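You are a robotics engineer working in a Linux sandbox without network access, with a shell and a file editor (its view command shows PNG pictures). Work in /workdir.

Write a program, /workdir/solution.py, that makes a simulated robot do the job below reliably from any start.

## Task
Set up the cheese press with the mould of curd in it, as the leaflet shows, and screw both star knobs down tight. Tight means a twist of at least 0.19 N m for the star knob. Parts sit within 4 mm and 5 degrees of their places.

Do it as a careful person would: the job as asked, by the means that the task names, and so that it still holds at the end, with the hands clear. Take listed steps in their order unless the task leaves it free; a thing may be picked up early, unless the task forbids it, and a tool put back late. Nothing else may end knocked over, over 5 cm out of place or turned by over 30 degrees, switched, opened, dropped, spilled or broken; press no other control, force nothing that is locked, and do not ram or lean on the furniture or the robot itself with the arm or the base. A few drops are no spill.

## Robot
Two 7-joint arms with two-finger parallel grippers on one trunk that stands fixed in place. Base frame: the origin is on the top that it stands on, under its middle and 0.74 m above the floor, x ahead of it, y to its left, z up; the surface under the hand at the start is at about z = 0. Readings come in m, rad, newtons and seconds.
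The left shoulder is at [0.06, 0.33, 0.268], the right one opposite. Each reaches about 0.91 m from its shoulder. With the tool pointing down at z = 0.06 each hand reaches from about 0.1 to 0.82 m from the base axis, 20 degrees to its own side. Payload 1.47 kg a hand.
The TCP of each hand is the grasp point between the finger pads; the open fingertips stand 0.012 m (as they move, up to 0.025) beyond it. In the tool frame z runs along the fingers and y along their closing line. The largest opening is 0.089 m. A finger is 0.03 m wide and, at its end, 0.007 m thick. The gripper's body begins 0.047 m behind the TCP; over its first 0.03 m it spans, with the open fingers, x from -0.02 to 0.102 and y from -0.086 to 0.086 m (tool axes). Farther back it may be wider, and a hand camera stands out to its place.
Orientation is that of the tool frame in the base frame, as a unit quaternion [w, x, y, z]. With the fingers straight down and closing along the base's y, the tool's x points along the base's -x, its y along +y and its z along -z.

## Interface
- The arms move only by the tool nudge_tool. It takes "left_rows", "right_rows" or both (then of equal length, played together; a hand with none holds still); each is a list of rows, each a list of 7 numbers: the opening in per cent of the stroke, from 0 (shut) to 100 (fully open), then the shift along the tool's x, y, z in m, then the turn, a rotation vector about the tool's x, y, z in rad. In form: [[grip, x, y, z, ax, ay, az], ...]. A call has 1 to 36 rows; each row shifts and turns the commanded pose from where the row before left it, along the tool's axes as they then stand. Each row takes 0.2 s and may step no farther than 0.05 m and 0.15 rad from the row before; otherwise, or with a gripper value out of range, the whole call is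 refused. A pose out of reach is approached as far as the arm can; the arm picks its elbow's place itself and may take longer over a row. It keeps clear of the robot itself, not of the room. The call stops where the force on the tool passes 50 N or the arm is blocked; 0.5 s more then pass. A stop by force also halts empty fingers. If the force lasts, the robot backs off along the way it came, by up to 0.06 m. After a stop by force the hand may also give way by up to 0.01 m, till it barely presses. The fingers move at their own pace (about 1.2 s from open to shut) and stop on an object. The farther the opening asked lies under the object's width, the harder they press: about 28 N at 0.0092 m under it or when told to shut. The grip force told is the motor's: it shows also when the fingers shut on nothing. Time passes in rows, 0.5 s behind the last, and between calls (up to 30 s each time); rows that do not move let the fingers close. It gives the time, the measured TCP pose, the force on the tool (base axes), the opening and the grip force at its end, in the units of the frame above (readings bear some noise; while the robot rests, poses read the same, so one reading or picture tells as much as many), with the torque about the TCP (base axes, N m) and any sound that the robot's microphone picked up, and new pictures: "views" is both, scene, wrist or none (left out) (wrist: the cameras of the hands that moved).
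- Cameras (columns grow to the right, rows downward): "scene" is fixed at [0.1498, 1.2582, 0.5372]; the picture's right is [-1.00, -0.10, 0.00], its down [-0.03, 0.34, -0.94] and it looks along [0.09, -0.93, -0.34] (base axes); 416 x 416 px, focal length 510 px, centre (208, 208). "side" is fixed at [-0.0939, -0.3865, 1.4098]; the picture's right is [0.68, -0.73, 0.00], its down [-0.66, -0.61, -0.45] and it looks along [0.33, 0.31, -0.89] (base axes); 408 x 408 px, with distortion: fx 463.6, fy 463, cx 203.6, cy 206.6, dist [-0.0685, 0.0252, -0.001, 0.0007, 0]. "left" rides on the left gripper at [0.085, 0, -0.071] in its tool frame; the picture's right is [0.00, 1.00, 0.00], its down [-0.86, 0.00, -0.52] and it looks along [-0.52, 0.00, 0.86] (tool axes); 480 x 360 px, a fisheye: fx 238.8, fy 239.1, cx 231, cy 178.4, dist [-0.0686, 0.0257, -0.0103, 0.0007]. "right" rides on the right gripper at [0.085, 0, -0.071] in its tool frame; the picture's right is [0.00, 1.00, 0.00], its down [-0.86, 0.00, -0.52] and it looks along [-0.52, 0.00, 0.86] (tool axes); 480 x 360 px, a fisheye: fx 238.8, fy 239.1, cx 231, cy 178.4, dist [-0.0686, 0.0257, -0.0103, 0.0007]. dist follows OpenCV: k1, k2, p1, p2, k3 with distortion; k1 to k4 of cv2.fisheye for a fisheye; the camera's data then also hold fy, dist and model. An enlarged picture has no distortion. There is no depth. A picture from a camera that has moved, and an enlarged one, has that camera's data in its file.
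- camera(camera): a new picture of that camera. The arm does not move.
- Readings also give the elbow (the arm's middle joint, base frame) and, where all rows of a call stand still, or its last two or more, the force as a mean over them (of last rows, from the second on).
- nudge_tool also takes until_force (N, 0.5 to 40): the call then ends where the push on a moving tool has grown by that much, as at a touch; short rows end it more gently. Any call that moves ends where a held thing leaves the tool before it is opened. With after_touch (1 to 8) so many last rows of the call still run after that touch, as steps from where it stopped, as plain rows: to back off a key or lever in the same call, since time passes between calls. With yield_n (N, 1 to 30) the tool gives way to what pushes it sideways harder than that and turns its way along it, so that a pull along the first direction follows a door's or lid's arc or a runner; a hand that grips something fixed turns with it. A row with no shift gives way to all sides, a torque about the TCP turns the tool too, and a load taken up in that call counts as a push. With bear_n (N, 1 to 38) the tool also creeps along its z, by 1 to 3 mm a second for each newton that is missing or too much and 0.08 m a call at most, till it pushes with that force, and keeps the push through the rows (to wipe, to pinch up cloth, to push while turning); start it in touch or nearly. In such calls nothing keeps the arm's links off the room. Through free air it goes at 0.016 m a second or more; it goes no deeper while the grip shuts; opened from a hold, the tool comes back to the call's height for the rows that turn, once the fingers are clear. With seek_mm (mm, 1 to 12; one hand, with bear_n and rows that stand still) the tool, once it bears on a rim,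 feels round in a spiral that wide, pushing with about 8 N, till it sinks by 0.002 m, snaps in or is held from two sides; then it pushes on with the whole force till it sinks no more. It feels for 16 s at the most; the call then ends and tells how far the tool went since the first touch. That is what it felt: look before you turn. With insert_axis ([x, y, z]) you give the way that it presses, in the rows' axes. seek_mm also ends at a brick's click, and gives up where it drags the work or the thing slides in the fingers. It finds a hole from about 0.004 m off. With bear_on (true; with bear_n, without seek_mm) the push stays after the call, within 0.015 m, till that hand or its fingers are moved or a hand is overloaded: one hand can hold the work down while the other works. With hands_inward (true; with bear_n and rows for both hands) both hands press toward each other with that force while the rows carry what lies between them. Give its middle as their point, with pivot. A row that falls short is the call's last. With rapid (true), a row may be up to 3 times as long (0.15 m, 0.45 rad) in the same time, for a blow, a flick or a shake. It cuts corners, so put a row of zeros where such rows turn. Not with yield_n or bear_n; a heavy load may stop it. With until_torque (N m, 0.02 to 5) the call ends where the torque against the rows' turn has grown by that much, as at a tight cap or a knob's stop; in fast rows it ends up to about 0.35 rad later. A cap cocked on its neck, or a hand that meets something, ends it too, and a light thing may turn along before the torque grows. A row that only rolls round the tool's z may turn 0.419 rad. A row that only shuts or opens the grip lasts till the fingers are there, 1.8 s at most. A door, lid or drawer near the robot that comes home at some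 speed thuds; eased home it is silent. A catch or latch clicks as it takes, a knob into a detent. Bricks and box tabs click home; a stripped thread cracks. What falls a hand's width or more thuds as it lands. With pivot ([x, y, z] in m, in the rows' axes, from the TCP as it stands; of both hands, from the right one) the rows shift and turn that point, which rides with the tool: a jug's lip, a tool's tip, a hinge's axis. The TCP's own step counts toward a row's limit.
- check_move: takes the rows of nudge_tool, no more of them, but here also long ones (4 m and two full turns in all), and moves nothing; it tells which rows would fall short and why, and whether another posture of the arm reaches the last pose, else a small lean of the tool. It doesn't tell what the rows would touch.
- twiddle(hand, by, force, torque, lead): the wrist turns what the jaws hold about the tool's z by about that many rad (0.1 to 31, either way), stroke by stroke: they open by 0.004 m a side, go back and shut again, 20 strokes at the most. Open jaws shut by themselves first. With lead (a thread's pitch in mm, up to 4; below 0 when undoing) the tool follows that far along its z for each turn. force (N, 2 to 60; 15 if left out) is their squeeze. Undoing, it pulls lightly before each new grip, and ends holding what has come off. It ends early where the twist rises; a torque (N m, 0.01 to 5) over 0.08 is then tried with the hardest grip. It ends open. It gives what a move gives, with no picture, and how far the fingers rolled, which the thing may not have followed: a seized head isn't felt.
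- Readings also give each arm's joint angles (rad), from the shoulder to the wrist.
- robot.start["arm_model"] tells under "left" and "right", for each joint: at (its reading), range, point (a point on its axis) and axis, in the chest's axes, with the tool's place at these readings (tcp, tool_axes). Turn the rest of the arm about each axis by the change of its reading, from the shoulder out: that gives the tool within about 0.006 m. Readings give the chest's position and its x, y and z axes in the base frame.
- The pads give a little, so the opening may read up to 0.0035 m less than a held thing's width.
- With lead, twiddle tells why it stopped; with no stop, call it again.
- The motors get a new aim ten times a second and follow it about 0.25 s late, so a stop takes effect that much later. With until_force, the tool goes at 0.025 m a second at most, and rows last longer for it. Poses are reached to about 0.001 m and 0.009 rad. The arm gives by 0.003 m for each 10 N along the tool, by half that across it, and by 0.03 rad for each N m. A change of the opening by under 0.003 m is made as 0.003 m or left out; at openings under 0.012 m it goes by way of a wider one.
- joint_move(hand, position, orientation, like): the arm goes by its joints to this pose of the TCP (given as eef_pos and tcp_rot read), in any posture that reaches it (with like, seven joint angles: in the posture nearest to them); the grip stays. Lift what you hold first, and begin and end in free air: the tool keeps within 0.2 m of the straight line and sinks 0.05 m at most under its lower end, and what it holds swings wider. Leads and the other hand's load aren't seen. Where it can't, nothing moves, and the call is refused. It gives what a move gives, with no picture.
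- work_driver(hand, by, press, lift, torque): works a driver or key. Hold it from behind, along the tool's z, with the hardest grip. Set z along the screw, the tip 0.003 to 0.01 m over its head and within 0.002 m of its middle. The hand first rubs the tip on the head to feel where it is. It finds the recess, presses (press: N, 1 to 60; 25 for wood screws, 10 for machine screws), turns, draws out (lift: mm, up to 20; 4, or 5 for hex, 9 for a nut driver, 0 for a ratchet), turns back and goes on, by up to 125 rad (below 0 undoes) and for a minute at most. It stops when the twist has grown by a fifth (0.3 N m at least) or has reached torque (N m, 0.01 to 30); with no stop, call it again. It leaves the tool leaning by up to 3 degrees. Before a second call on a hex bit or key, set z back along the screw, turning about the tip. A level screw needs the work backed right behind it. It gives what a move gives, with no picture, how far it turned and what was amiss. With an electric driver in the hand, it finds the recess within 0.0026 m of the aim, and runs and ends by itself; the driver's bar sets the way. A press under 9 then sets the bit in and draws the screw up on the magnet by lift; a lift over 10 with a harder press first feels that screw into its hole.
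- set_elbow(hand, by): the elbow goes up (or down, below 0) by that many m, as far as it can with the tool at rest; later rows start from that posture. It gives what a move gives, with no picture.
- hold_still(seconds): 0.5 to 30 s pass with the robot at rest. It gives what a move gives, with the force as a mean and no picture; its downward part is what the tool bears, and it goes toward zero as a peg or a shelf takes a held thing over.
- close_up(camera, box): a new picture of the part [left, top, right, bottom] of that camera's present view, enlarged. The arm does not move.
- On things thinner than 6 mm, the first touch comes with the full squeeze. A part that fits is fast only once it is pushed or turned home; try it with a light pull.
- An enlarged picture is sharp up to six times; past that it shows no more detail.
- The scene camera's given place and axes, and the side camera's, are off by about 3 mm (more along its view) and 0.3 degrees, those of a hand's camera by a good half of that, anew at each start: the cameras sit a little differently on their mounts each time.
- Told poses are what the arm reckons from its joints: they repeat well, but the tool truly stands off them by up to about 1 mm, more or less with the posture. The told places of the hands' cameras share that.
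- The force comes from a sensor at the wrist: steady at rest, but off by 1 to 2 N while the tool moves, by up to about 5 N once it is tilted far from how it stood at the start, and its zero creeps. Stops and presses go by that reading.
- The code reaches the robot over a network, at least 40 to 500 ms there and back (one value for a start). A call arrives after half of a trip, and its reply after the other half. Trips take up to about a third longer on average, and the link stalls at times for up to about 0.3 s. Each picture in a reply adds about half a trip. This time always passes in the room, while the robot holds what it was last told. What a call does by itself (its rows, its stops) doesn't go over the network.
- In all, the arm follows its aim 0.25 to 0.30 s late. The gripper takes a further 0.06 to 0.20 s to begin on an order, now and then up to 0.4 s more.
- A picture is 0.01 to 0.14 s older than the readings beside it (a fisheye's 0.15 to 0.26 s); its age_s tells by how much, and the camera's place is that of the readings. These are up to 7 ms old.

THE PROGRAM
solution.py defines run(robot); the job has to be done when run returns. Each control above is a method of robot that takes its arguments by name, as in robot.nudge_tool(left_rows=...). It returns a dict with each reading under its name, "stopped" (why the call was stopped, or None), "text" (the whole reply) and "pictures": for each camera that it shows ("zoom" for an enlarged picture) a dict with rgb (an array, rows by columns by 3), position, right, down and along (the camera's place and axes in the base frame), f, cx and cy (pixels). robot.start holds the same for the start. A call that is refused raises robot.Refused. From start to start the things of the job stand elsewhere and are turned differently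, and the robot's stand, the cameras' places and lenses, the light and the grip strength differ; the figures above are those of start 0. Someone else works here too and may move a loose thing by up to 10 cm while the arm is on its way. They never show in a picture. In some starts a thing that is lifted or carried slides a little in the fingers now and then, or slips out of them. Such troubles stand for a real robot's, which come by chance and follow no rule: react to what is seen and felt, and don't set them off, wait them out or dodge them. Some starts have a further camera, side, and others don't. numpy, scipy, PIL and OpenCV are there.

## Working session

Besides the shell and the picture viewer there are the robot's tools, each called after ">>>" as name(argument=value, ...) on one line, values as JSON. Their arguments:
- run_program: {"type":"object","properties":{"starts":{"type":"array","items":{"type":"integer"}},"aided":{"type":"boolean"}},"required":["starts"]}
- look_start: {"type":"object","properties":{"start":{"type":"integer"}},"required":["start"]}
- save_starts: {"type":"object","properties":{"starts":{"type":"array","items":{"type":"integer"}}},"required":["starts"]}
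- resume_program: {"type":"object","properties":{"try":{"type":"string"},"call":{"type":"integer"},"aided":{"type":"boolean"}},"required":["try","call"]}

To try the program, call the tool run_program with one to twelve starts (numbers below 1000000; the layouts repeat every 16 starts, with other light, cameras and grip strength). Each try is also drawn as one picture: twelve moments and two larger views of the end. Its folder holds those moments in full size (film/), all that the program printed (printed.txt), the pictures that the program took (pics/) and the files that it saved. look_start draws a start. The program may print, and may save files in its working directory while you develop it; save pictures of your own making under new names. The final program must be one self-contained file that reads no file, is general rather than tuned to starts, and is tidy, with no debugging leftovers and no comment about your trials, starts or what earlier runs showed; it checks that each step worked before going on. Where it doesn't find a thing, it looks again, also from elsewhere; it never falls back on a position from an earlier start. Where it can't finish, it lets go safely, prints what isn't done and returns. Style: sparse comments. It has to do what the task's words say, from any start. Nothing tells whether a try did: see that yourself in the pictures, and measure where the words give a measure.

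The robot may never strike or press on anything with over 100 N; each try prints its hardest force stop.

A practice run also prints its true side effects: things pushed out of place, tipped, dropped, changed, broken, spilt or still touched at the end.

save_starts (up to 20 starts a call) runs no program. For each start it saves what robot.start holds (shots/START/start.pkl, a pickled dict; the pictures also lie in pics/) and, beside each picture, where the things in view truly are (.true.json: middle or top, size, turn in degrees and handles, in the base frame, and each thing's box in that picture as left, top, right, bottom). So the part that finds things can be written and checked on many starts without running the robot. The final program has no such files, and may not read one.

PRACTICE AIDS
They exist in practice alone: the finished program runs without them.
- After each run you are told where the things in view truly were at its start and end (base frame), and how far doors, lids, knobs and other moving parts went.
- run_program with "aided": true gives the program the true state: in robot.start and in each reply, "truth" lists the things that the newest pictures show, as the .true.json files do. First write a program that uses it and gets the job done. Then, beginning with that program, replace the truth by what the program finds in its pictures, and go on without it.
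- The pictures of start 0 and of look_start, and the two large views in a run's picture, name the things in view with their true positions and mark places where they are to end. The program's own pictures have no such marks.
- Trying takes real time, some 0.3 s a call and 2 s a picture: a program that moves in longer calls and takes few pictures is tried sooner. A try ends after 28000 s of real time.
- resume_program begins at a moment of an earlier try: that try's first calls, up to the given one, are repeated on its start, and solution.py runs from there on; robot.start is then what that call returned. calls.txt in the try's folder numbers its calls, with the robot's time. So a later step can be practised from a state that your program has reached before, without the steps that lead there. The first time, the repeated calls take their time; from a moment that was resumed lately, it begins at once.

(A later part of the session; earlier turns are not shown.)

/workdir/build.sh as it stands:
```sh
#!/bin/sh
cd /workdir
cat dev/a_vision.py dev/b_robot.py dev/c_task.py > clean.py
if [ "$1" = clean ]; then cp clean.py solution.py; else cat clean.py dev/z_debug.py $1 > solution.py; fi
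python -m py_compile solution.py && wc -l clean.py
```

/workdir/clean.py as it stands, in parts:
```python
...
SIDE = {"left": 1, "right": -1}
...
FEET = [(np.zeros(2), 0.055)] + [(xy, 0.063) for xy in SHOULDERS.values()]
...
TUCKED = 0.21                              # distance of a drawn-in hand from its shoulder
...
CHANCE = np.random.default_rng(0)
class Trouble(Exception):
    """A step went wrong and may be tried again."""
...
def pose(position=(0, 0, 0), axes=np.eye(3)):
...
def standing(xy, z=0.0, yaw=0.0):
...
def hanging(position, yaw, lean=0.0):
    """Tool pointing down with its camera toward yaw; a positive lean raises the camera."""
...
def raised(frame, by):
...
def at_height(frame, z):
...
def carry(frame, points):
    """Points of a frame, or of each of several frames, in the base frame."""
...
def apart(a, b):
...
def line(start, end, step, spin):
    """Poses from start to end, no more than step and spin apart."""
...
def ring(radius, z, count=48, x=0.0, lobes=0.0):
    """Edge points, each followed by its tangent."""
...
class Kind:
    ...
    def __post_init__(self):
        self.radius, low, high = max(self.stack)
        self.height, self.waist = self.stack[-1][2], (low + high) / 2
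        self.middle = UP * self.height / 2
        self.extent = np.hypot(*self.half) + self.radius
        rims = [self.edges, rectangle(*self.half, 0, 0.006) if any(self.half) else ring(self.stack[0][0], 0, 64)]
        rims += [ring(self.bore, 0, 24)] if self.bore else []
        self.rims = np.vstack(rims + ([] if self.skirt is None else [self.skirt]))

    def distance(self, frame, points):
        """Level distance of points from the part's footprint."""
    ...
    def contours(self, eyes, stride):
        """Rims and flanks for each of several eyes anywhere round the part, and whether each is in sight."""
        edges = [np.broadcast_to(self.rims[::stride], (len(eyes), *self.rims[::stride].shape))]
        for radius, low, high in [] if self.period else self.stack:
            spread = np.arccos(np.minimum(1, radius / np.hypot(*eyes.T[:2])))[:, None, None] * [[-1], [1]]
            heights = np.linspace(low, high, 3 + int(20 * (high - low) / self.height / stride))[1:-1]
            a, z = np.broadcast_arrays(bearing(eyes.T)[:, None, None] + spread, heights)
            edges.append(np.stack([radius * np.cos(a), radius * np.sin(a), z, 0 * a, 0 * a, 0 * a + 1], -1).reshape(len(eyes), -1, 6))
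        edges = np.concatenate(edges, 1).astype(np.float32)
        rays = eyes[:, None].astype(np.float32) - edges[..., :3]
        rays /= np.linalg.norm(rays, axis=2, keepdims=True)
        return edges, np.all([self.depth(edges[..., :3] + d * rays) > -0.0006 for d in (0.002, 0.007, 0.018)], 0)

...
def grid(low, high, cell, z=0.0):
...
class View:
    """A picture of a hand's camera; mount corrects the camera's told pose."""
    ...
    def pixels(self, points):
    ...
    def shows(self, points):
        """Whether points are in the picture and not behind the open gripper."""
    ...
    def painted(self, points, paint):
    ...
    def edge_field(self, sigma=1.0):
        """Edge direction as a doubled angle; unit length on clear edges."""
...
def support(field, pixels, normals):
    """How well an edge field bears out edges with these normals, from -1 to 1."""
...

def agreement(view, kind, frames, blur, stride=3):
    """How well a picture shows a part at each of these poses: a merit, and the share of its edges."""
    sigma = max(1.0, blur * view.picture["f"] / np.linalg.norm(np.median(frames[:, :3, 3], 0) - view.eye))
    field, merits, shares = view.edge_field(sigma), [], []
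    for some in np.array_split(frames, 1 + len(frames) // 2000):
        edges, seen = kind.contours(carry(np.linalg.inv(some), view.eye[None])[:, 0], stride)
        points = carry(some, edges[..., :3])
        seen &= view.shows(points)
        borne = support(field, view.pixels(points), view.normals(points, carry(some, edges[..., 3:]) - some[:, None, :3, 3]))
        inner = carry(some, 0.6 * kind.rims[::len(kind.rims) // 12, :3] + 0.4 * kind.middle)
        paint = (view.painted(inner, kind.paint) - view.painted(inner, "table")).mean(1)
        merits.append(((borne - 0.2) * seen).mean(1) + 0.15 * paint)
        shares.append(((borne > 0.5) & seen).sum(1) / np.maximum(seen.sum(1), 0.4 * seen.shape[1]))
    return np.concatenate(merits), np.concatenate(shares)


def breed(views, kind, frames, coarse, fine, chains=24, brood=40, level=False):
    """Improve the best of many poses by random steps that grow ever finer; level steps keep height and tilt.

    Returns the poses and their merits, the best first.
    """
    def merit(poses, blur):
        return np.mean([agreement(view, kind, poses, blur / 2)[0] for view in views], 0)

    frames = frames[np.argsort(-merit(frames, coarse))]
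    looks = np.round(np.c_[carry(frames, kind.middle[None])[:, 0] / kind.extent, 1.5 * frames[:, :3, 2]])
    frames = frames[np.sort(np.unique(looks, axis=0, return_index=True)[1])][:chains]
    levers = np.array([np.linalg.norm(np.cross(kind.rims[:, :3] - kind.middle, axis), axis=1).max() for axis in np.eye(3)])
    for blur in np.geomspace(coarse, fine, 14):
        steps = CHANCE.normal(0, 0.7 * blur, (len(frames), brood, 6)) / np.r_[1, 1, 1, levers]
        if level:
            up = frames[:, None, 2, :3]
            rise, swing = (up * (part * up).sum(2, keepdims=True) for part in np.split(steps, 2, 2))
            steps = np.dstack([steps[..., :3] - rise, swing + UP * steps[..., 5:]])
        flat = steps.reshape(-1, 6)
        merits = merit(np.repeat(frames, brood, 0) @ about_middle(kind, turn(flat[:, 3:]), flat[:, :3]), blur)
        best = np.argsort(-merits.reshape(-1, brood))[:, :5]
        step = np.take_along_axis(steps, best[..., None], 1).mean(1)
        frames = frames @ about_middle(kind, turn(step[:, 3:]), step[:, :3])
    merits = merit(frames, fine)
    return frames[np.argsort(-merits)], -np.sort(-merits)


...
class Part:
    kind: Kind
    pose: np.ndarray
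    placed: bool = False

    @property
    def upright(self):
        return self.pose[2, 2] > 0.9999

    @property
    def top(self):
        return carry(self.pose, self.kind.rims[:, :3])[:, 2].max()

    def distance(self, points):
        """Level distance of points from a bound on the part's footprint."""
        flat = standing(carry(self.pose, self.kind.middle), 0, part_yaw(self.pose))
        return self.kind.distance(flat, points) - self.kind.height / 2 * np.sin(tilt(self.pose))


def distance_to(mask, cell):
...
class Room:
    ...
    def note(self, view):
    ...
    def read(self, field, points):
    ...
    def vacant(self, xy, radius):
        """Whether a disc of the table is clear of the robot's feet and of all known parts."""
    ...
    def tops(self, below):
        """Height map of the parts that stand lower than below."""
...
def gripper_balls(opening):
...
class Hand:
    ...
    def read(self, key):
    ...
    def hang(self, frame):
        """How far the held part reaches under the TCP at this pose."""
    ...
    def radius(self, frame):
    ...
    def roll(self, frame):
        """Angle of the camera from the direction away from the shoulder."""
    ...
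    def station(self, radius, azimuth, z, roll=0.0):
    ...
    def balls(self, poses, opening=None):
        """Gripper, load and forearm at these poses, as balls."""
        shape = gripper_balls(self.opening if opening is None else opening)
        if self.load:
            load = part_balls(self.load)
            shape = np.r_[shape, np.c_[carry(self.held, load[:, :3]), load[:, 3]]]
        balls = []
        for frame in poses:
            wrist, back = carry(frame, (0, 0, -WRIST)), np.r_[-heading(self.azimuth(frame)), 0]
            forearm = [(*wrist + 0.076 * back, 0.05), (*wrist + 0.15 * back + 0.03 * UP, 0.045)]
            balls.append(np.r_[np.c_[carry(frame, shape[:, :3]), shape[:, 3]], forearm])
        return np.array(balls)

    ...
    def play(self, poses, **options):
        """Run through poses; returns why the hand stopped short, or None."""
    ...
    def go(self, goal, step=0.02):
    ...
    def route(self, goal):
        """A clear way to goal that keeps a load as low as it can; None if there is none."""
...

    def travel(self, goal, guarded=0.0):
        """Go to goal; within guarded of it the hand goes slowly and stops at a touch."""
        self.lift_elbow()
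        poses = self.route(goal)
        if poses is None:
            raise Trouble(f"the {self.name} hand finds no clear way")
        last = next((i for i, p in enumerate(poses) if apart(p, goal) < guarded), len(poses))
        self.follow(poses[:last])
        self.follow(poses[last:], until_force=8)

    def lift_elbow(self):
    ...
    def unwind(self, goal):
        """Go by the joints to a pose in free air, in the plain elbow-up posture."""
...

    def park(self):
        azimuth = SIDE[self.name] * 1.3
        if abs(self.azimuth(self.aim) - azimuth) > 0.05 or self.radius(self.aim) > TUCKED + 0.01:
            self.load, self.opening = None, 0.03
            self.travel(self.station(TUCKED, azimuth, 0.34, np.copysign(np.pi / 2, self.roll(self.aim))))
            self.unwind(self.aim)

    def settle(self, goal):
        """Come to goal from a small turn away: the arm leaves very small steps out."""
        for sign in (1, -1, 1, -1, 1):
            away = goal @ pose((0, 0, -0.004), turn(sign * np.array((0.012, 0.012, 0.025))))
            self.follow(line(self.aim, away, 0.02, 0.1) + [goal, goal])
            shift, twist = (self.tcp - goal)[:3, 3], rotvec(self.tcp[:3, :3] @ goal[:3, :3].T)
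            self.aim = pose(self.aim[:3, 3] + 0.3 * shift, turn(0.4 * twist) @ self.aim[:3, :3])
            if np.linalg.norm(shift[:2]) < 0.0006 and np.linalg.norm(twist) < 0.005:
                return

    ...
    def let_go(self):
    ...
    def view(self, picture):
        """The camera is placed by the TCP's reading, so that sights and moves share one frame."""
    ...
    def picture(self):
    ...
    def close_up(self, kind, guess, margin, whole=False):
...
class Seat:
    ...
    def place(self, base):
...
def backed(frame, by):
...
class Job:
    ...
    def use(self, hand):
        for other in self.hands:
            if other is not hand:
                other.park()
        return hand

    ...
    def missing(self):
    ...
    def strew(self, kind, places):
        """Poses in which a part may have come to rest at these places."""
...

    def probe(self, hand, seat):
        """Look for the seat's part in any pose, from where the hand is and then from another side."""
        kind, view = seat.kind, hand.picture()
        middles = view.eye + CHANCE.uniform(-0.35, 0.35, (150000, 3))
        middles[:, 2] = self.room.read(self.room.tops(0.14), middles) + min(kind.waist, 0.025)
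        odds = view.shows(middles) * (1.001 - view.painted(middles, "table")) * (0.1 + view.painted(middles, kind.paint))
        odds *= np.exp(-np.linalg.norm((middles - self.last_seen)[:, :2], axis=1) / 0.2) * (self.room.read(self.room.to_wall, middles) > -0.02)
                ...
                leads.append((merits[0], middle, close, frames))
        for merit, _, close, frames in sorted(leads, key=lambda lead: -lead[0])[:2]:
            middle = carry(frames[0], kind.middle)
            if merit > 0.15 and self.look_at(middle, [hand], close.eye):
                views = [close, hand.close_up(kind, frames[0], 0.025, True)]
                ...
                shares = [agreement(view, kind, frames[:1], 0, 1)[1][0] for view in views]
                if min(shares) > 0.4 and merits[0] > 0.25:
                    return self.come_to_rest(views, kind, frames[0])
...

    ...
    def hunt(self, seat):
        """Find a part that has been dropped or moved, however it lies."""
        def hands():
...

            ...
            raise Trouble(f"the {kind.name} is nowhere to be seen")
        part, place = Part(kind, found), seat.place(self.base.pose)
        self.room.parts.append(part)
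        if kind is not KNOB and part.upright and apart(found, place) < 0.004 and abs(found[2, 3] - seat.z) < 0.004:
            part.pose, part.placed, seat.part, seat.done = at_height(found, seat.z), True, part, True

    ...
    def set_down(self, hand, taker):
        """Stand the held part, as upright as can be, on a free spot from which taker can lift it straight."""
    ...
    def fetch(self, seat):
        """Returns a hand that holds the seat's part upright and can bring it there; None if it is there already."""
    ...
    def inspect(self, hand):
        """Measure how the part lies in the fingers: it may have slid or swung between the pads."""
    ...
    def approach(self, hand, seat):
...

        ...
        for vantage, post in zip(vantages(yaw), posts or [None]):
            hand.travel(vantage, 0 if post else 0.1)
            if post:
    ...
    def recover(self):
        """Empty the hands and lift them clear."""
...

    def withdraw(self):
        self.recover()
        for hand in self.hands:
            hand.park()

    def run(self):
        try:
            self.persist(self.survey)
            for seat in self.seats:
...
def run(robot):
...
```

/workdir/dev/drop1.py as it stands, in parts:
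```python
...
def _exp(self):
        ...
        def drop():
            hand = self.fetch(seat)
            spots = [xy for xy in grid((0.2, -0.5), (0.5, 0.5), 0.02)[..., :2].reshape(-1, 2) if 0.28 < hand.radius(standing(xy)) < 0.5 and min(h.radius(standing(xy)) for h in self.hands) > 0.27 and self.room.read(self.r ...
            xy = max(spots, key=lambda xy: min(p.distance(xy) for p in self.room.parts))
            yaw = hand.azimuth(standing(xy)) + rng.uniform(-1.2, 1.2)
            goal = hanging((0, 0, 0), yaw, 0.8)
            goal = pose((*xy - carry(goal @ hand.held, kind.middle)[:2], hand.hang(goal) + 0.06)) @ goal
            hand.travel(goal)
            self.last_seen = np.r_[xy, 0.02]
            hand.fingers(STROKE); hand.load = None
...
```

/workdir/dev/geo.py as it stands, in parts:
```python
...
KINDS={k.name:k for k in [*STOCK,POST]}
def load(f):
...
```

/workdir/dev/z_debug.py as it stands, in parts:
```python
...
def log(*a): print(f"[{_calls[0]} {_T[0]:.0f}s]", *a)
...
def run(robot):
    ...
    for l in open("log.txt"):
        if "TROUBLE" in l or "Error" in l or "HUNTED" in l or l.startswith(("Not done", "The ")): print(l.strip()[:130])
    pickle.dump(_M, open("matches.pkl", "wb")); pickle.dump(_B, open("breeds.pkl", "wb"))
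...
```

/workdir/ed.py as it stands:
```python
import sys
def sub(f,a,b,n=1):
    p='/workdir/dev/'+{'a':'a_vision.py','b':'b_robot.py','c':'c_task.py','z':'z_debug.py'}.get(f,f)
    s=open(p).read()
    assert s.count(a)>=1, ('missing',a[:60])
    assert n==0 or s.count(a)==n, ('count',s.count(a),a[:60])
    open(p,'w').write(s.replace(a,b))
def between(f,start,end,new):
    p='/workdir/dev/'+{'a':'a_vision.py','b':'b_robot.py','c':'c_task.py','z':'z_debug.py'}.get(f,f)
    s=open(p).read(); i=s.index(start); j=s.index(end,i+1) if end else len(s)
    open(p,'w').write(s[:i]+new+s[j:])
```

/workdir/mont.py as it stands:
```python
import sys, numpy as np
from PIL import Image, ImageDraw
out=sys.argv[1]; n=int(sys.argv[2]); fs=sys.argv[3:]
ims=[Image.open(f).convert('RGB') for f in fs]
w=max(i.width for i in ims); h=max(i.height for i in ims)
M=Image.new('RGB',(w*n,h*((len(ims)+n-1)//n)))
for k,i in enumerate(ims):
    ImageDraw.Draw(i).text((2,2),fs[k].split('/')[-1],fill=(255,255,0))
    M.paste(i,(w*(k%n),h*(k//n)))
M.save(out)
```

View /workdir/runs/030_start4/film.png

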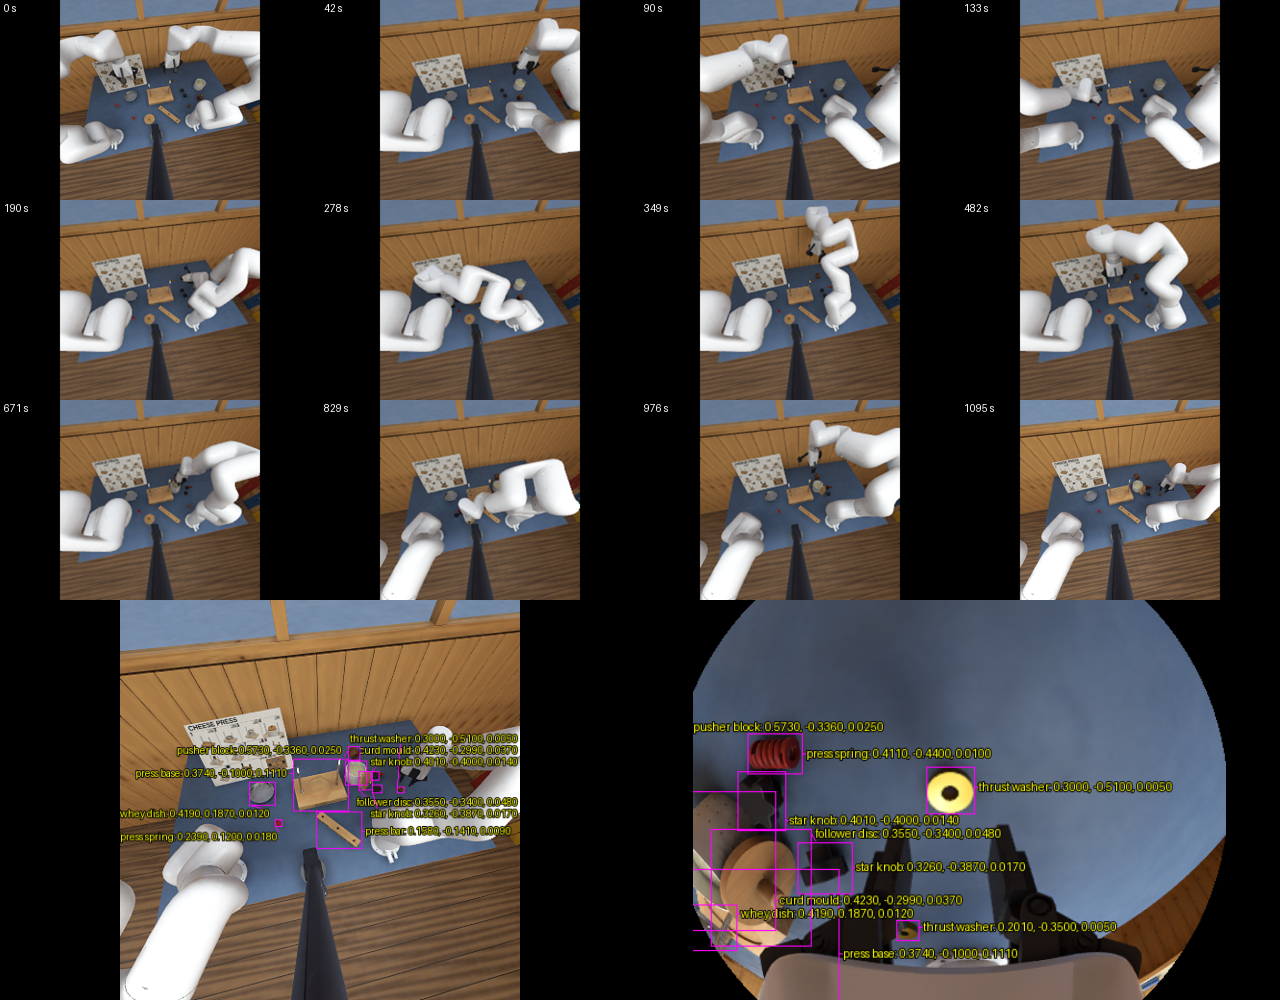

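```bash
cd /workdir/runs/030_start4 && sed -n '/\[255 /,/\[260 /p' log.txt | cut -c1-260 | head -30; sed -n '/\[646 /,/\[649 /p' log.txt | cut -c1-260 | head -12; python ../../mont.py /workdir/m.png 3 ov_057.jpg ov_059.jpg ov_064.jpg ov_076.jpg ov_086.jpg ov_034.jpg
```

```text
[255 369s] TOOK right pusher block lean 85 held [-25.9986  -0.      13.1084] q [ 0.353  1.166 -0.935  1.131 -2.274 -1.326  2.789]
[255 369s] TROUBLE there is no room to set the pusher block down
Mishap: there is no room to set the pusher block down
[258 379s] TROUBLE there is no room to set the pusher block down
Mishap: there is no room to set the pusher block down
[260 385s] TROUBLE there is no room to set the pusher block down
[646 675s] match 109 curd mould 0.72 [ 421.01 -274.74   13.25  152.29    1.08] d [-0.15  0.6   0.88]
[646 675s] match 110 curd mould 0.71 [ 420.82 -274.39   13.02  152.29    0.88] d [-0.33  0.23  1.1 ]
[646 675s] match 111 curd mould 0.70 [ 420.71 -274.13   12.86  152.29    0.73] d [-0.4   0.02 -6.74]
[646 675s] held True [ -0.9611 -46.7035  80.0641] axis [ 0.0053 -0.0127 -0.9999] err [-0.1 -0.  -0. ] rot [-6. -4. -0.] F [ 0.5 -0.3 -4.1] w 0.0053 gf 26.7
[646 675s] ### RECOVERED curd mould
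[646 675s] TROUBLE there is no room to set the curd mould down
Mishap: there is no room to set the curd mould down
[649 689s] TROUBLE there is no room to set the curd mould down
```

View /workdir/m.png

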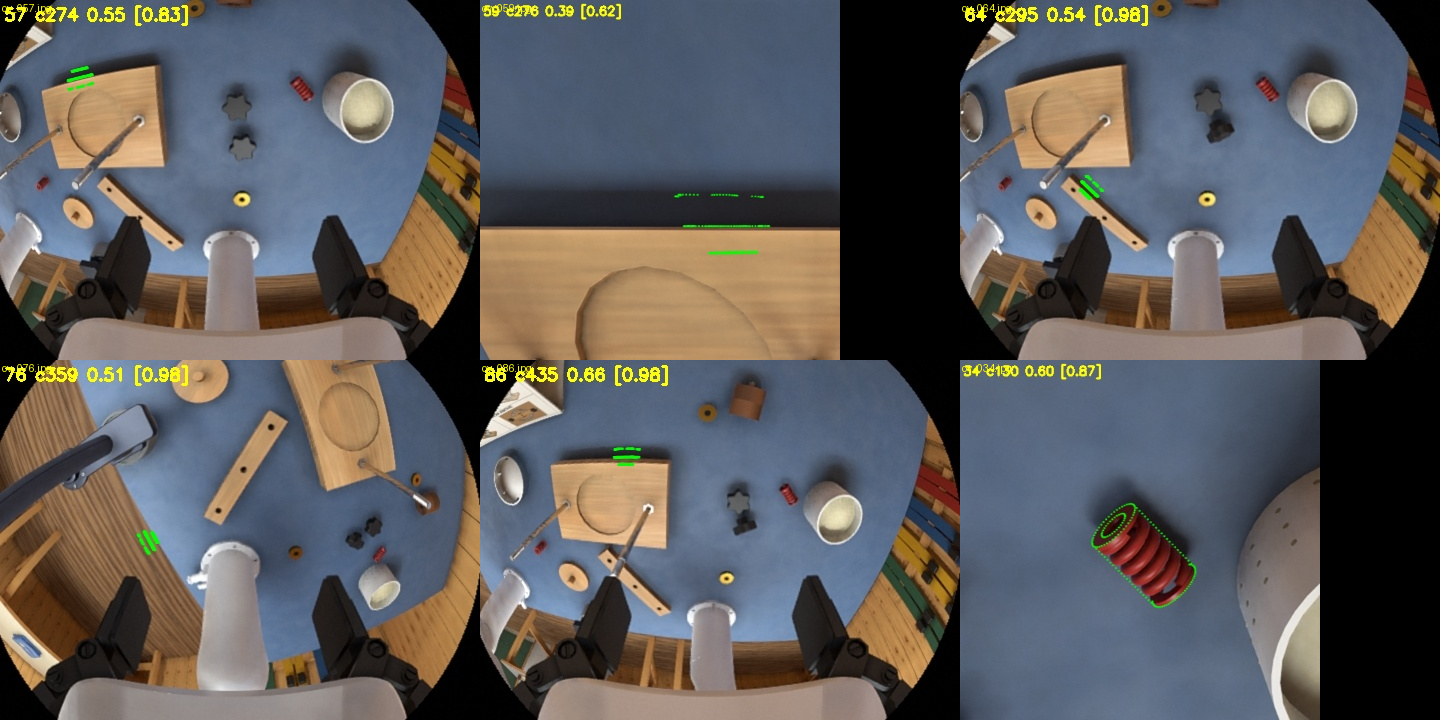

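```bash
cd /workdir && cat dev/geo.py; ls runs/030_start4 | grep -v ov_ | tr '\n' ' '; ls runs/030_start4/pics | tr '\n' ' ' | cut -c1-2500; cat runs/030_start4/pics/$(ls runs/030_start4/pics | grep json | sed -n 40p) | cut -c1-700
```

```text
import sys, glob, json, pickle, re
src=open('/workdir/clean.py').read()
exec(src)
from PIL import Image
np.set_printoptions(precision=3,suppress=True,linewidth=200)
KINDS={k.name:k for k in [*STOCK,POST]}
def load(f):
    d=json.load(open(f[:-4]+'.json')); d={k:(np.array(v) if isinstance(v,list) else v) for k,v in d.items()}
    d['rgb']=np.array(Image.open(f).convert('RGB')); return d
def matches(run):
    M=pickle.load(open(f'{run}/matches.pkl','rb'))
    Z=[(f,np.array(json.load(open(f[:-4]+'.json'))['position'])) for f in sorted(glob.glob(f'{run}/pics/*zoom.png'))]
    out={}; i=0; last=None
    for m in M:
        if m['call']!=last:
            i+= last is not None
            while i<len(Z) and np.linalg.norm(Z[i][1]-m['told'][:3,3])>1.6e-3: i+=1
        last=m['call']
        if i>=len(Z): break
        m['file']=Z[i][0]; out[m['n']]=m
    return out
def view_of(m,mount=None):
    return View(load(m['file']),m['told'],np.linalg.inv(m['told'])@m['frame'] if mount is None else mount)
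def fit_edges(views,make,x0,windows=(8,5,4,3,3)):
    x=np.array(x0,float)
    for w in windows:
        obs=[]
        for v in views:
            e=make(x); px=v.pixels(e[:,:3]); n=v.normals(e[:,:3],e[:,3:]); o,wt=v.edge_offsets(px,n,w); obs.append((px+o[:,None]*n,n,wt))
        def res(x):
            e=make(x); return np.concatenate([((v.pixels(e[:,:3])-t)*n).sum(1)*np.sqrt(wt) for v,(t,n,wt) in zip(views,obs)])
        r=least_squares(res,x,loss='cauchy',f_scale=w/5,x_scale=1e-3,diff_step=None); x=r.x
    return x,np.median(abs(r.fun))
def put(e,f): return np.c_[carry(f,e[:,:3]),e[:,3:]@f[:3,:3].T]
breeds.pkl calls.txt film film.png log.txt matches.pkl pics printed.txt room.png solution.py state_120.pkl state_158.pkl state_163.pkl state_198.pkl state_215.pkl state_228.pkl state_271.pkl state_280.pkl state_288.pkl state_441.pkl state_50.pkl state_508.pkl state_614.pkl state_616.pkl state_624.pkl state_637.pkl state_645.pkl state_667.pkl state_674.pkl state_681.pkl state_695.pkl state_722.pkl state_731.pkl state_763.pkl state_769.pkl state_841.pkl state_843.pkl state_852.pkl state_863.pkl state_877.pkl state_885.pkl state_895.pkl 000_left.json 000_left.png 000_right.json 000_right.png 000_scene.json 000_scene.png 000_side.json 000_side.png 005_left.json 005_left.png 007_right.json 007_right.png 014_right.json 014_right.png 015_zoom.json 015_zoom.png 017_zoom.json 017_zoom.png 018_zoom.json 018_zoom.png 019_zoom.json 019_zoom.png 020_zoom.json 020_zoom.png 023_right.json 023_right.png 025_zoom.json 025_zoom.png 026_zoom.json 026_zoom.png 029_right.json 029_right.png 031_zoom.json 031_zoom.png 032_zoom.json 032_zoom.png 035_right.json 035_right.png 036_zoom.json 036_zoom.png 038_zoom.json 038_zoom.png 046_right.json 046_right.png 047_zoom.json 047_zoom.png 050_right.json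 050_right.png 054_right.json 054_right.png 057_right.json 057_right.png 058_zoom.json 058_zoom.png 059_zoom.json 059_zoom.png 069_zoom.json 069_zoom.png 072_zoom.json 072_zoom.png 075_zoom.json 075_zoom.png 079_zoom.json 079_zoom.png 083_zoom.json 083_zoom.png 089_zoom.json 089_zoom.png 101_zoom.json 101_zoom.png 113_zoom.json 113_zoom.png 117_zoom.json 117_zoom.png 120_zoom.json 120_zoom.png 124_zoom.json 124_zoom.png 127_zoom.json 127_zoom.png 130_zoom.json 130_zoom.png 134_zoom.json 134_zoom.png 138_zoom.json 138_zoom.png 152_right.json 152_right.png 153_zoom.json 153_zoom.png 155_zoom.json 155_zoom.png 156_zoom.json 156_zoom.png 184_zoom.json 184_zoom.png 194_zoom.json 194_zoom.png 205_zoom.json 205_zoom.png 221_zoom.json 221_zoom.png 230_zoom.json 230_zoom.png 234_zoom.json 234_zoom.png 243_zoom.json 243_zoom.png 255_right.json 255_right.png 256_zoom.json 256_zoom.png 257_zoom.json 257_zoom.png 258_zoom.json 258_zoom.png 261_zoom.json 261_zoom.png 301_zoom.json 301_zoom.png 310_right.json 310_right.png 311_zoom.json 311_zoom.png 313_zoom.json 313_zoom.png 314_zoom.json 314_zoom.png 317_zoom.json 317_zoom.png 321_zoom.json 321_zoom.png 333_right.json 333_right.png 334_zoom.json 334_zoom.png 335_zoom.json 335_zoom.png 336_zoom.json 336_zoom.png 339_zoom.json 339_zoom.png 342_zoom.json 342_zoom.png 362_right.json 362_right.png 363_zoom.json 363_zoom.png 364_zoom.json 364_zoom.png 365_zoom.json 365_zoom.png 384_zoom.json 384_zoom.png 396_zoom.json 396_zoom.png 399_right.json 399_right.png 400_zoom.json 400_zoom.png 401_zoom.json 401_zoom.png 402_zoom.json 402_zoom.png 447_right.json 447_right.png 448_zoom.json 448_zoom.png 449_zoom.json 449_zoom.png 451_zoom.json 451_zoom.png 454_zoom.json 454_zoom.png 473_zoom.json 473_zoom.png 476_right.json 476_right.png 477_zoom.json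 477_zoom.png 478_zoom.json 478_zoom.png 479_z
{"position": [0.4092, -0.1689, 0.4217], "right": [0.4193, -0.9078, -0.0006], "down": [-0.7769, -0.3592, 0.517], "along": [-0.4696, -0.2164, -0.856], "f": 1226.3, "cx": 239.8, "cy": 662.9, "age_s": 0.203}
```

```bash
cd /workdir && cat > dev/off.py <<'E'
exec(open('/workdir/dev/geo.py').read())
class Fake:
    class Refused(Exception): pass
    def __init__(s, start): s.start = pickle.load(open(f'/workdir/shots/{start % 48}/start.pkl','rb'))
def job_at(run, call):
    st = pickle.load(open(f'/workdir/runs/{run}/state_{call}.pkl','rb'))
    j = Job(Fake(int(run.split('start')[1])))
    j.room.bare = np.unpackbits(st["bare"])[:j.room.bare.size].reshape(j.room.bare.shape) > 0
    P = j.room.parts = [Part(KINDS[n], p, pl) for n, p, pl in st["parts"]]
    j.base, *j.posts = [P[i] for i in st["posts"]]; j.last_seen = st["last_seen"]
    j.room.note(j.hands[0].view(j.hands[0].lens))
    for h, d in zip(j.hands, st["hands"]): h.__dict__.update(d); h.load = d["load"] and KINDS[d["load"]]; h.reaches = lambda p: True
    return j
def plot(j, name, marks=(), box=((-0.1,-0.8),(0.85,0.8))):
    pts = grid(*box, 0.002); r = j.room
    img = np.full(pts.shape, 235, np.uint8)
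    img[r.read(r.to_wall, pts) < 0] = (120,120,120); img[r.read(r.to_leaflet, pts) < 0] = (200,200,120)
    for p in r.parts: img[p.distance(pts) < 0] = (60,110,180)
    for f, s in FEET: img[np.linalg.norm(pts[...,:2]-f,axis=2) < s] = 0
    for xy, c in marks: img[np.linalg.norm(pts[...,:2]-xy[:2],axis=2) < 0.005] = c
    cv2.imwrite(name, img.transpose(1,0,2)[::-1,::-1])
E
cat > dev/t5.py <<'E'
exec(open('/workdir/dev/off.py').read())
j = job_at('030_start4', 645); h = j.hands[1]; kind = h.load; print(kind.name)
marks=[]
for xy in grid((0.15, -0.6), (0.6, 0.6), 0.03)[..., :2].reshape(-1, 2):
    spot = standing(xy)
    a = min(q.radius(spot) for q in j.hands) > 0.26 and h.radius(spot) < 0.52
    b = j.room.vacant(xy, kind.extent + 0.035)
    marks.append((xy, (0,200,0) if a and b else (0,0,255) if a else (200,200,200)))
plot(j, '/workdir/m.png', marks)
E
python dev/t5.py
```

```text
curd mould
```

View /workdir/m.png

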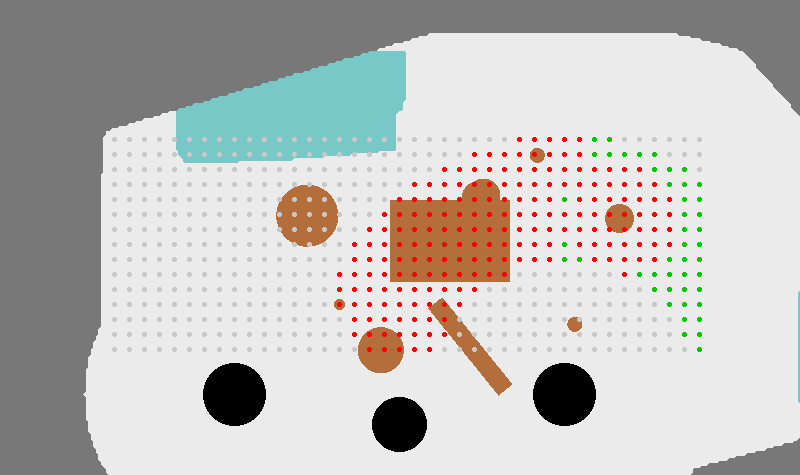

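```bash
cd /workdir && python - <<'E'
from ed import *
sub('b','''        """Gripper, load and forearm at these poses, as balls."""
        shape = gripper_balls(self.opening if opening is None else opening)
        if self.load:
''','''        """Gripper, load and forearm at these poses, as balls; with an opening, those of the empty hand."""
        shape = gripper_balls(opening or self.opening)
        if self.load and not opening:
''')
sub('a','for radius, low, high in [] if self.period else self.stack:','for radius, low, high in [] if any(self.half) else self.stack:')
between('a','def agreement(view','def breed(','''def agreement(view, kind, frames, blur, stride=3):
    """How well a picture shows a part at each of these poses: a merit, and the share of its edges.

    The merit grows with edges that are borne out in all directions, and with its paint inside but not round it.
    """
    sigma = max(1.0, blur * view.picture["f"] / np.linalg.norm(np.median(frames[:, :3, 3], 0) - view.eye))
    field, merits, shares = view.edge_field(sigma), [], []
    halo = ring(1.15 * np.hypot(kind.extent, kind.height / 2), 0, 8)[:, :3] @ view.frame[:3, :3].T
    for some in np.array_split(frames, 1 + len(frames) // 2000):
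        edges, seen = kind.contours(carry(np.linalg.inv(some), view.eye[None])[:, 0], stride)
        points = carry(some, edges[..., :3])
        seen &= view.shows(points)
        normals = view.normals(points, carry(some, edges[..., 3:]) - some[:, None, :3, 3])
        borne = (support(field, view.pixels(points), normals) - 0.2) * seen
        one_sided = np.abs((np.maximum(borne, 0) * (normals @ (1, 1j)) ** 2).mean(1))
        inner = carry(some, 0.6 * kind.rims[::len(kind.rims) // 12, :3] + 0.4 * kind.middle)
        paint = (view.painted(inner, kind.paint) - view.painted(inner, "table")).mean(1)
        paint -= view.painted(carry(some, kind.middle[None]) + halo, kind.paint).mean(1)
        merits.append(borne.mean(1) - 0.6 * one_sided + 0.3 * paint)
        shares.append((borne > 0.3).sum(1) / np.maximum(seen.sum(1), 0.4 * seen.shape[1]))
    return np.concatenate(merits), np.concatenate(shares)


''')
between('c','    def probe(self','        for merit, _, close, frames in sorted(leads','''    def leads(self, view, seat):
        """The likeliest poses of the seat's part in a wide picture, away from known parts of its kind."""
        kind = seat.kind
        middles = view.eye + CHANCE.uniform(-0.35, 0.35, (150000, 3))
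        middles[:, 2] = self.room.read(self.room.tops(0.14), middles) + min(kind.waist, 0.025)
        odds = (1.001 - view.painted(middles, "table")) * (0.03 + view.painted(middles, kind.paint))
        odds *= view.shows(middles) * (self.room.read(self.room.to_wall, middles) > -0.02)
        odds *= np.exp(-np.linalg.norm((middles - self.last_seen)[:, :2], axis=1) / 0.2)
        rises = np.arange(0, seat.mouth - seat.z + 0.001, 0.002)
        seeds = np.concatenate([self.strew(kind, CHANCE.choice(middles, 16000, p=odds / odds.sum())),
                                [raised(seat.place(self.base.pose), rise) for rise in rises]])
        known, leads = [part.pose for part in self.room.parts if part.kind is kind], []
        for frame in breed([view], kind, seeds, kind.blur, kind.blur / 3)[0]:
            rays = carry(np.array([frame, *known, *leads]), kind.middle[None])[:, 0] - view.eye
            rays /= np.linalg.norm(rays, axis=1, keepdims=True)
            if (np.linalg.norm(rays[1:] - rays[0], axis=1) > 2.5 * min(kind.extent, 0.03)).all():
                leads.append(frame)
        return leads[:3]

    def probe(self, hand, seat):
        """Look for the seat's part in any pose, from where the hand is and then from another side."""
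        kind, coarse, leads = seat.kind, seat.kind.blur, []
        for frame in self.leads(hand.picture(), seat):
            middle, close = carry(frame, kind.middle), hand.close_up(kind, frame, 0.015, True)
            seeds = np.concatenate([self.strew(kind, middle + CHANCE.normal(0, coarse, (4000, 3))), [frame]])
            frames, merits = breed([close], kind, seeds, coarse, coarse / 5, 12)
            leads.append((merits[0], middle, close, frames))
''')
sub('a','''        self.extent = np.hypot(*self.half) + self.radius
''','''        self.extent = np.hypot(*self.half) + self.radius
        self.blur = min(self.extent, 0.04) / 5
''')
E
./build.sh && cat > dev/t6.py <<'E'
exec(open('/workdir/dev/off.py').read())
import time
B = pickle.load(open('/workdir/runs/030_start4/breeds.pkl','rb'))
T = {'press spring': ((0.411,-0.44,0.01), 32, 999), 'pusher block': ((0.576,-0.343,0.025), 50, 999), 'star knob': ((0.341,-0.363,0.017), 64, 103)}
for name,(c,n0,n1) in T.items():
    j = job_at('030_start4', 441); kind = KINDS[name]
    j.room.parts = [p for p in j.room.parts if not (p.kind is kind and (np.linalg.norm(p.pose[:2,3]-c[:2]) < 0.04 or not p.upright))]
    seat = next(s for s in j.seats if s.kind is kind); j.last_seen = np.array(c) + (0.06, 0.06, 0)
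    for b in B:
        pic, told, frame = b['views'][0]
        if pic.get('model') == 'fisheye' and n0 <= b['n'] <= n1:
            v = View(pic, told, np.linalg.inv(told) @ frame)
            if v.shows(np.array(c)) and np.linalg.norm((v.eye - c)[:2]) < 0.33:
                t = time.time(); L = j.leads(v, seat)
                ray = lambda p: (p - v.eye) / np.linalg.norm(p - v.eye)
                print(name, b['n'], [(round(float(agreement(v, kind, f[None], kind.blur/6)[0][0]),2), 'HIT' if np.linalg.norm(ray(carry(f, kind.middle)) - ray(np.array(c))) < 0.04 else '') for f in L], f'{time.time()-t:.1f}')
E
python dev/t6.py
```

```text
1517 clean.py
press spring 32 [(0.67, 'HIT')] 1.5
press spring 50 [(0.68, 'HIT')] 1.4
press spring 57 [(0.65, 'HIT')] 1.4
press spring 64 [(0.66, 'HIT')] 1.4
press spring 86 [(0.68, 'HIT')] 1.4
press spring 104 [(0.62, 'HIT')] 1.4
press spring 121 [(0.62, 'HIT')] 1.4
press spring 137 [(0.62, 'HIT')] 1.4
press spring 161 [(0.65, 'HIT'), (0.52, '')] 1.4
press spring 167 [(0.61, 'HIT')] 1.4
press spring 175 [(0.63, 'HIT'), (0.54, '')] 1.4
press spring 180 [(0.6, 'HIT')] 1.4
pusher block 50 [(0.64, 'HIT')] 1.4
pusher block 70 [(0.59, 'HIT')] 1.5
pusher block 86 [(0.62, 'HIT')] 1.5
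pusher block 126 [(0.59, 'HIT')] 1.5
pusher block 143 [(0.59, 'HIT')] 1.5
pusher block 161 [(0.64, 'HIT')] 1.5
pusher block 175 [(0.55, 'HIT')] 1.5
pusher block 180 [(0.53, 'HIT'), (0.46, ''), (0.4, '')] 1.5
star knob 64 [(0.48, ''), (0.44, 'HIT')] 2.0
star knob 86 [(0.44, 'HIT'), (0.36, '')] 2.0
```

```bash
cd /workdir && python - <<'E'
from ed import *
between('b','    def park(self):','    def settle(','''    @property
    def contorted(self):
        angles = self.read("joint angles")
        return max(abs(angles[2]), abs(angles[4])) > 1.6

    def park(self):
        """Draw the empty hand in beside the robot, and bring the arm to its plain posture."""
        azimuth = SIDE[self.name] * 1.3
        if self.contorted or apart(self.aim, self.station(TUCKED, azimuth, 0)) > 0.015:
            self.opening, roll = 0.03, np.copysign(np.pi / 2, self.roll(self.aim))
            self.travel(*(self.station(TUCKED, azimuth, 0.34, sign * roll) for sign in (1, -1)))
            self.unwind(self.aim)

''')
sub('b','''    def travel(self, goal, guarded=0.0):
        """Go to goal; within guarded of it the hand goes slowly and stops at a touch."""
        self.lift_elbow()
        poses = self.route(goal)
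        if poses is None:
            raise Trouble(f"the {self.name} hand finds no clear way")
        last = next((i for i, p in enumerate(poses) if apart(p, goal) < guarded), len(poses))
''','''    def travel(self, *goals, guarded=0.0):
        """Go to the first goal that can be reached; within guarded of it the hand goes slowly and stops at a touch."""
        self.lift_elbow()
        poses = next(filter(None, map(self.route, goals)), None)
        if poses is None:
            raise Trouble(f"the {self.name} hand finds no clear way")
        last = next((i for i, p in enumerate(poses) if apart(p, poses[-1]) < guarded), len(poses))
''')
sub('c','hand.travel(vantage, 0 if post else 0.1)','hand.travel(vantage, guarded=0 if post else 0.1)')
sub('c','''            if other is not hand:
                other.park()''','''            if other is not hand or hand.contorted:
                other.park()''')
sub('c','''        known, leads = [part.pose for part in self.room.parts if part.kind is kind], []
''','''        known, leads = [part.pose for part in known], []
''')
sub('c','''        rises = np.arange(0''','''        known = [part for part in self.room.parts if part.kind is kind]
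        for part in known:
            odds *= part.distance(middles) > 0.004
        rises = np.arange(0''')
sub('c','''        part, place = Part(kind, found), seat.place(self.base.pose)
        self.room.parts.append(part)
''','''        part, place = Part(kind, found), seat.place(self.base.pose)
        pushed = [p for p in self.room.parts if p.kind is kind and not p.placed and apart(p.pose, found) < 1.5 * kind.radius]
        self.room.parts = [p for p in self.room.parts if p not in pushed] + [part]
''')
sub('c','if merit > 0.15 and self.look_at','if merit > 0.3 and self.look_at')
sub('c','if min(shares) > 0.4 and merits[0] > 0.25:','if min(shares) > 0.45 and merits[0] > 0.35:')
sub('c','''    def withdraw(self):
        self.recover()
        for hand in self.hands:
            hand.park()
''','''    def withdraw(self):
        for hand in self.hands:
            if hand.load:
                hand.play(line(hand.aim, at_height(hand.aim, 0), 0.002, 0.1), until_force=3)
                hand.let_go()
                hand.go(backed(hand.aim, 0.06), 0.008)
            hand.park()
''')
sub('dev/drop1.py'[4:],'''            yaw = hand.azimuth(standing(xy)) + rng.uniform(-1.2, 1.2)
            goal = hanging((0, 0, 0), yaw, 0.8)
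            goal = pose((*xy - carry(goal @ hand.held, kind.middle)[:2], hand.hang(goal) + 0.06)) @ goal
            hand.travel(goal)
''','''            goals = [hanging((0, 0, 0), hand.azimuth(standing(xy)) + rng.choice([-1, 1]) * rng.uniform(0.8, 2.0), 1.0) for _ in range(6)]
            hand.travel(*[pose((*xy - carry(goal @ hand.held, kind.middle)[:2], hand.hang(goal) + 0.045)) @ goal for goal in goals])
''')
sub('drop1.py','grid((0.2, -0.5), (0.5, 0.5), 0.02)','grid((0.15, -0.6), (0.52, 0.6), 0.02)')
sub('drop1.py','''            hand = self.fetch(seat)
            self.inspect(hand)
            log("### RECOVERED", kind.name)
            self.set_down(hand, hand)
''','''            while kind in self.missing(): self.hunt(seat)
            for p in self.room.parts:
                if p.kind is kind and p.upright and any(q.kind is kind and not q.upright for q in self.room.parts): p.placed = True
            hand = self.fetch(seat)
            self.inspect(hand)
            log("### RECOVERED", kind.name)
            self.set_down(hand, hand)
''')
sub('z','''        if "TROUBLE" in l or''','''        if "TROUBLE" in l or "### " in l or''')
E
./build.sh dev/drop1.py
```

```text
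1530 clean.py
```

>>> run_program(starts=[5], aided=true)

```text
start 5: the program ran to its end; ended at 417 s after 297 calls; force stops 0; side effects: none; picture: runs/031_start5/film.png
truly, at the start (base frame, m): press base middle [0.357, 0.042, 0.111], turned -84.0 degrees; whey dish middle [0.379, 0.269, 0.012], turned -105.0 degrees; curd mould middle [0.459, -0.241, 0.037], turned -113.0 degrees; follower disc middle [0.292, 0.441, 0.019], turned 164.0 degrees; pusher block middle [0.262, -0.367, 0.032], turned 51.0 degrees; press bar middle [0.207, 0.04, 0.009], turned -91.0 degrees; press spring middle [0.167, 0.19, 0.018], turned 93.0 degrees; thrust washer middle [0.142, -0.054, 0.005], turned -11.0 degrees; press spring middle [0.083, 0.178, 0.018], turned -125.0 degrees; thrust washer middle [0.342, -0.147, 0.005], turned 31.0 degrees; star knob middle [0.351, -0.366, 0.014], turned -48.0 degrees; star knob middle [0.524, -0.015, 0.014], turned 75.0 degrees; leaflet middle [0.635, 0.303, 0.133], turned -88.0 degrees
truly, at the end (base frame, m): press base middle [0.357, 0.042, 0.111], turned -84.0 degrees; whey dish middle [0.379, 0.269, 0.012], turned -105.0 degrees; curd mould middle [0.459, -0.241, 0.037], turned -113.0 degrees; follower disc middle [0.292, 0.441, 0.019], turned 164.0 degrees; pusher block middle [0.068, -0.56, 0.025], turned -11.0 degrees; press bar middle [0.207, 0.04, 0.009], turned -91.0 degrees; press spring middle [0.473, -0.587, 0.01], turned 16.0 degrees; thrust washer middle [0.142, -0.054, 0.005], turned -11.0 degrees; press spring middle [0.083, 0.178, 0.018], turned -125.0 degrees; thrust washer middle [0.342, -0.147, 0.005], turned 31.0 degrees; star knob middle [0.351, -0.366, 0.014], turned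 -48.0 degrees; star knob middle [0.524, -0.015, 0.014], turned 75.0 degrees
[50 68s] ##### KIND press spring
[139 213s] HUNTED press spring [ 478.18 -604.41   10.99  104.94   89.99] axis [-0.2579  0.9662  0.0002] seated False
[145 225s] TROUBLE the fingers meet something at the press spring
[159 244s] HUNTED press spring [ 469.22 -569.53   10.99  -74.91   89.98] axis [ 0.2603 -0.9655  0.0003] seated False
[164 254s] TROUBLE the fingers meet something at the press spring
[174 273s] HUNTED press spring [ 468.78 -569.11   11.02  104.96   89.91] axis [ 0.2582 -0.9661 -0.0015] seated False
[180 284s] TROUBLE the fingers meet something at the press spring
[180 284s] TROUBLE too many mishaps
[180 284s] ### GAVE UP press spring
[180 284s] ##### KIND pusher block
```

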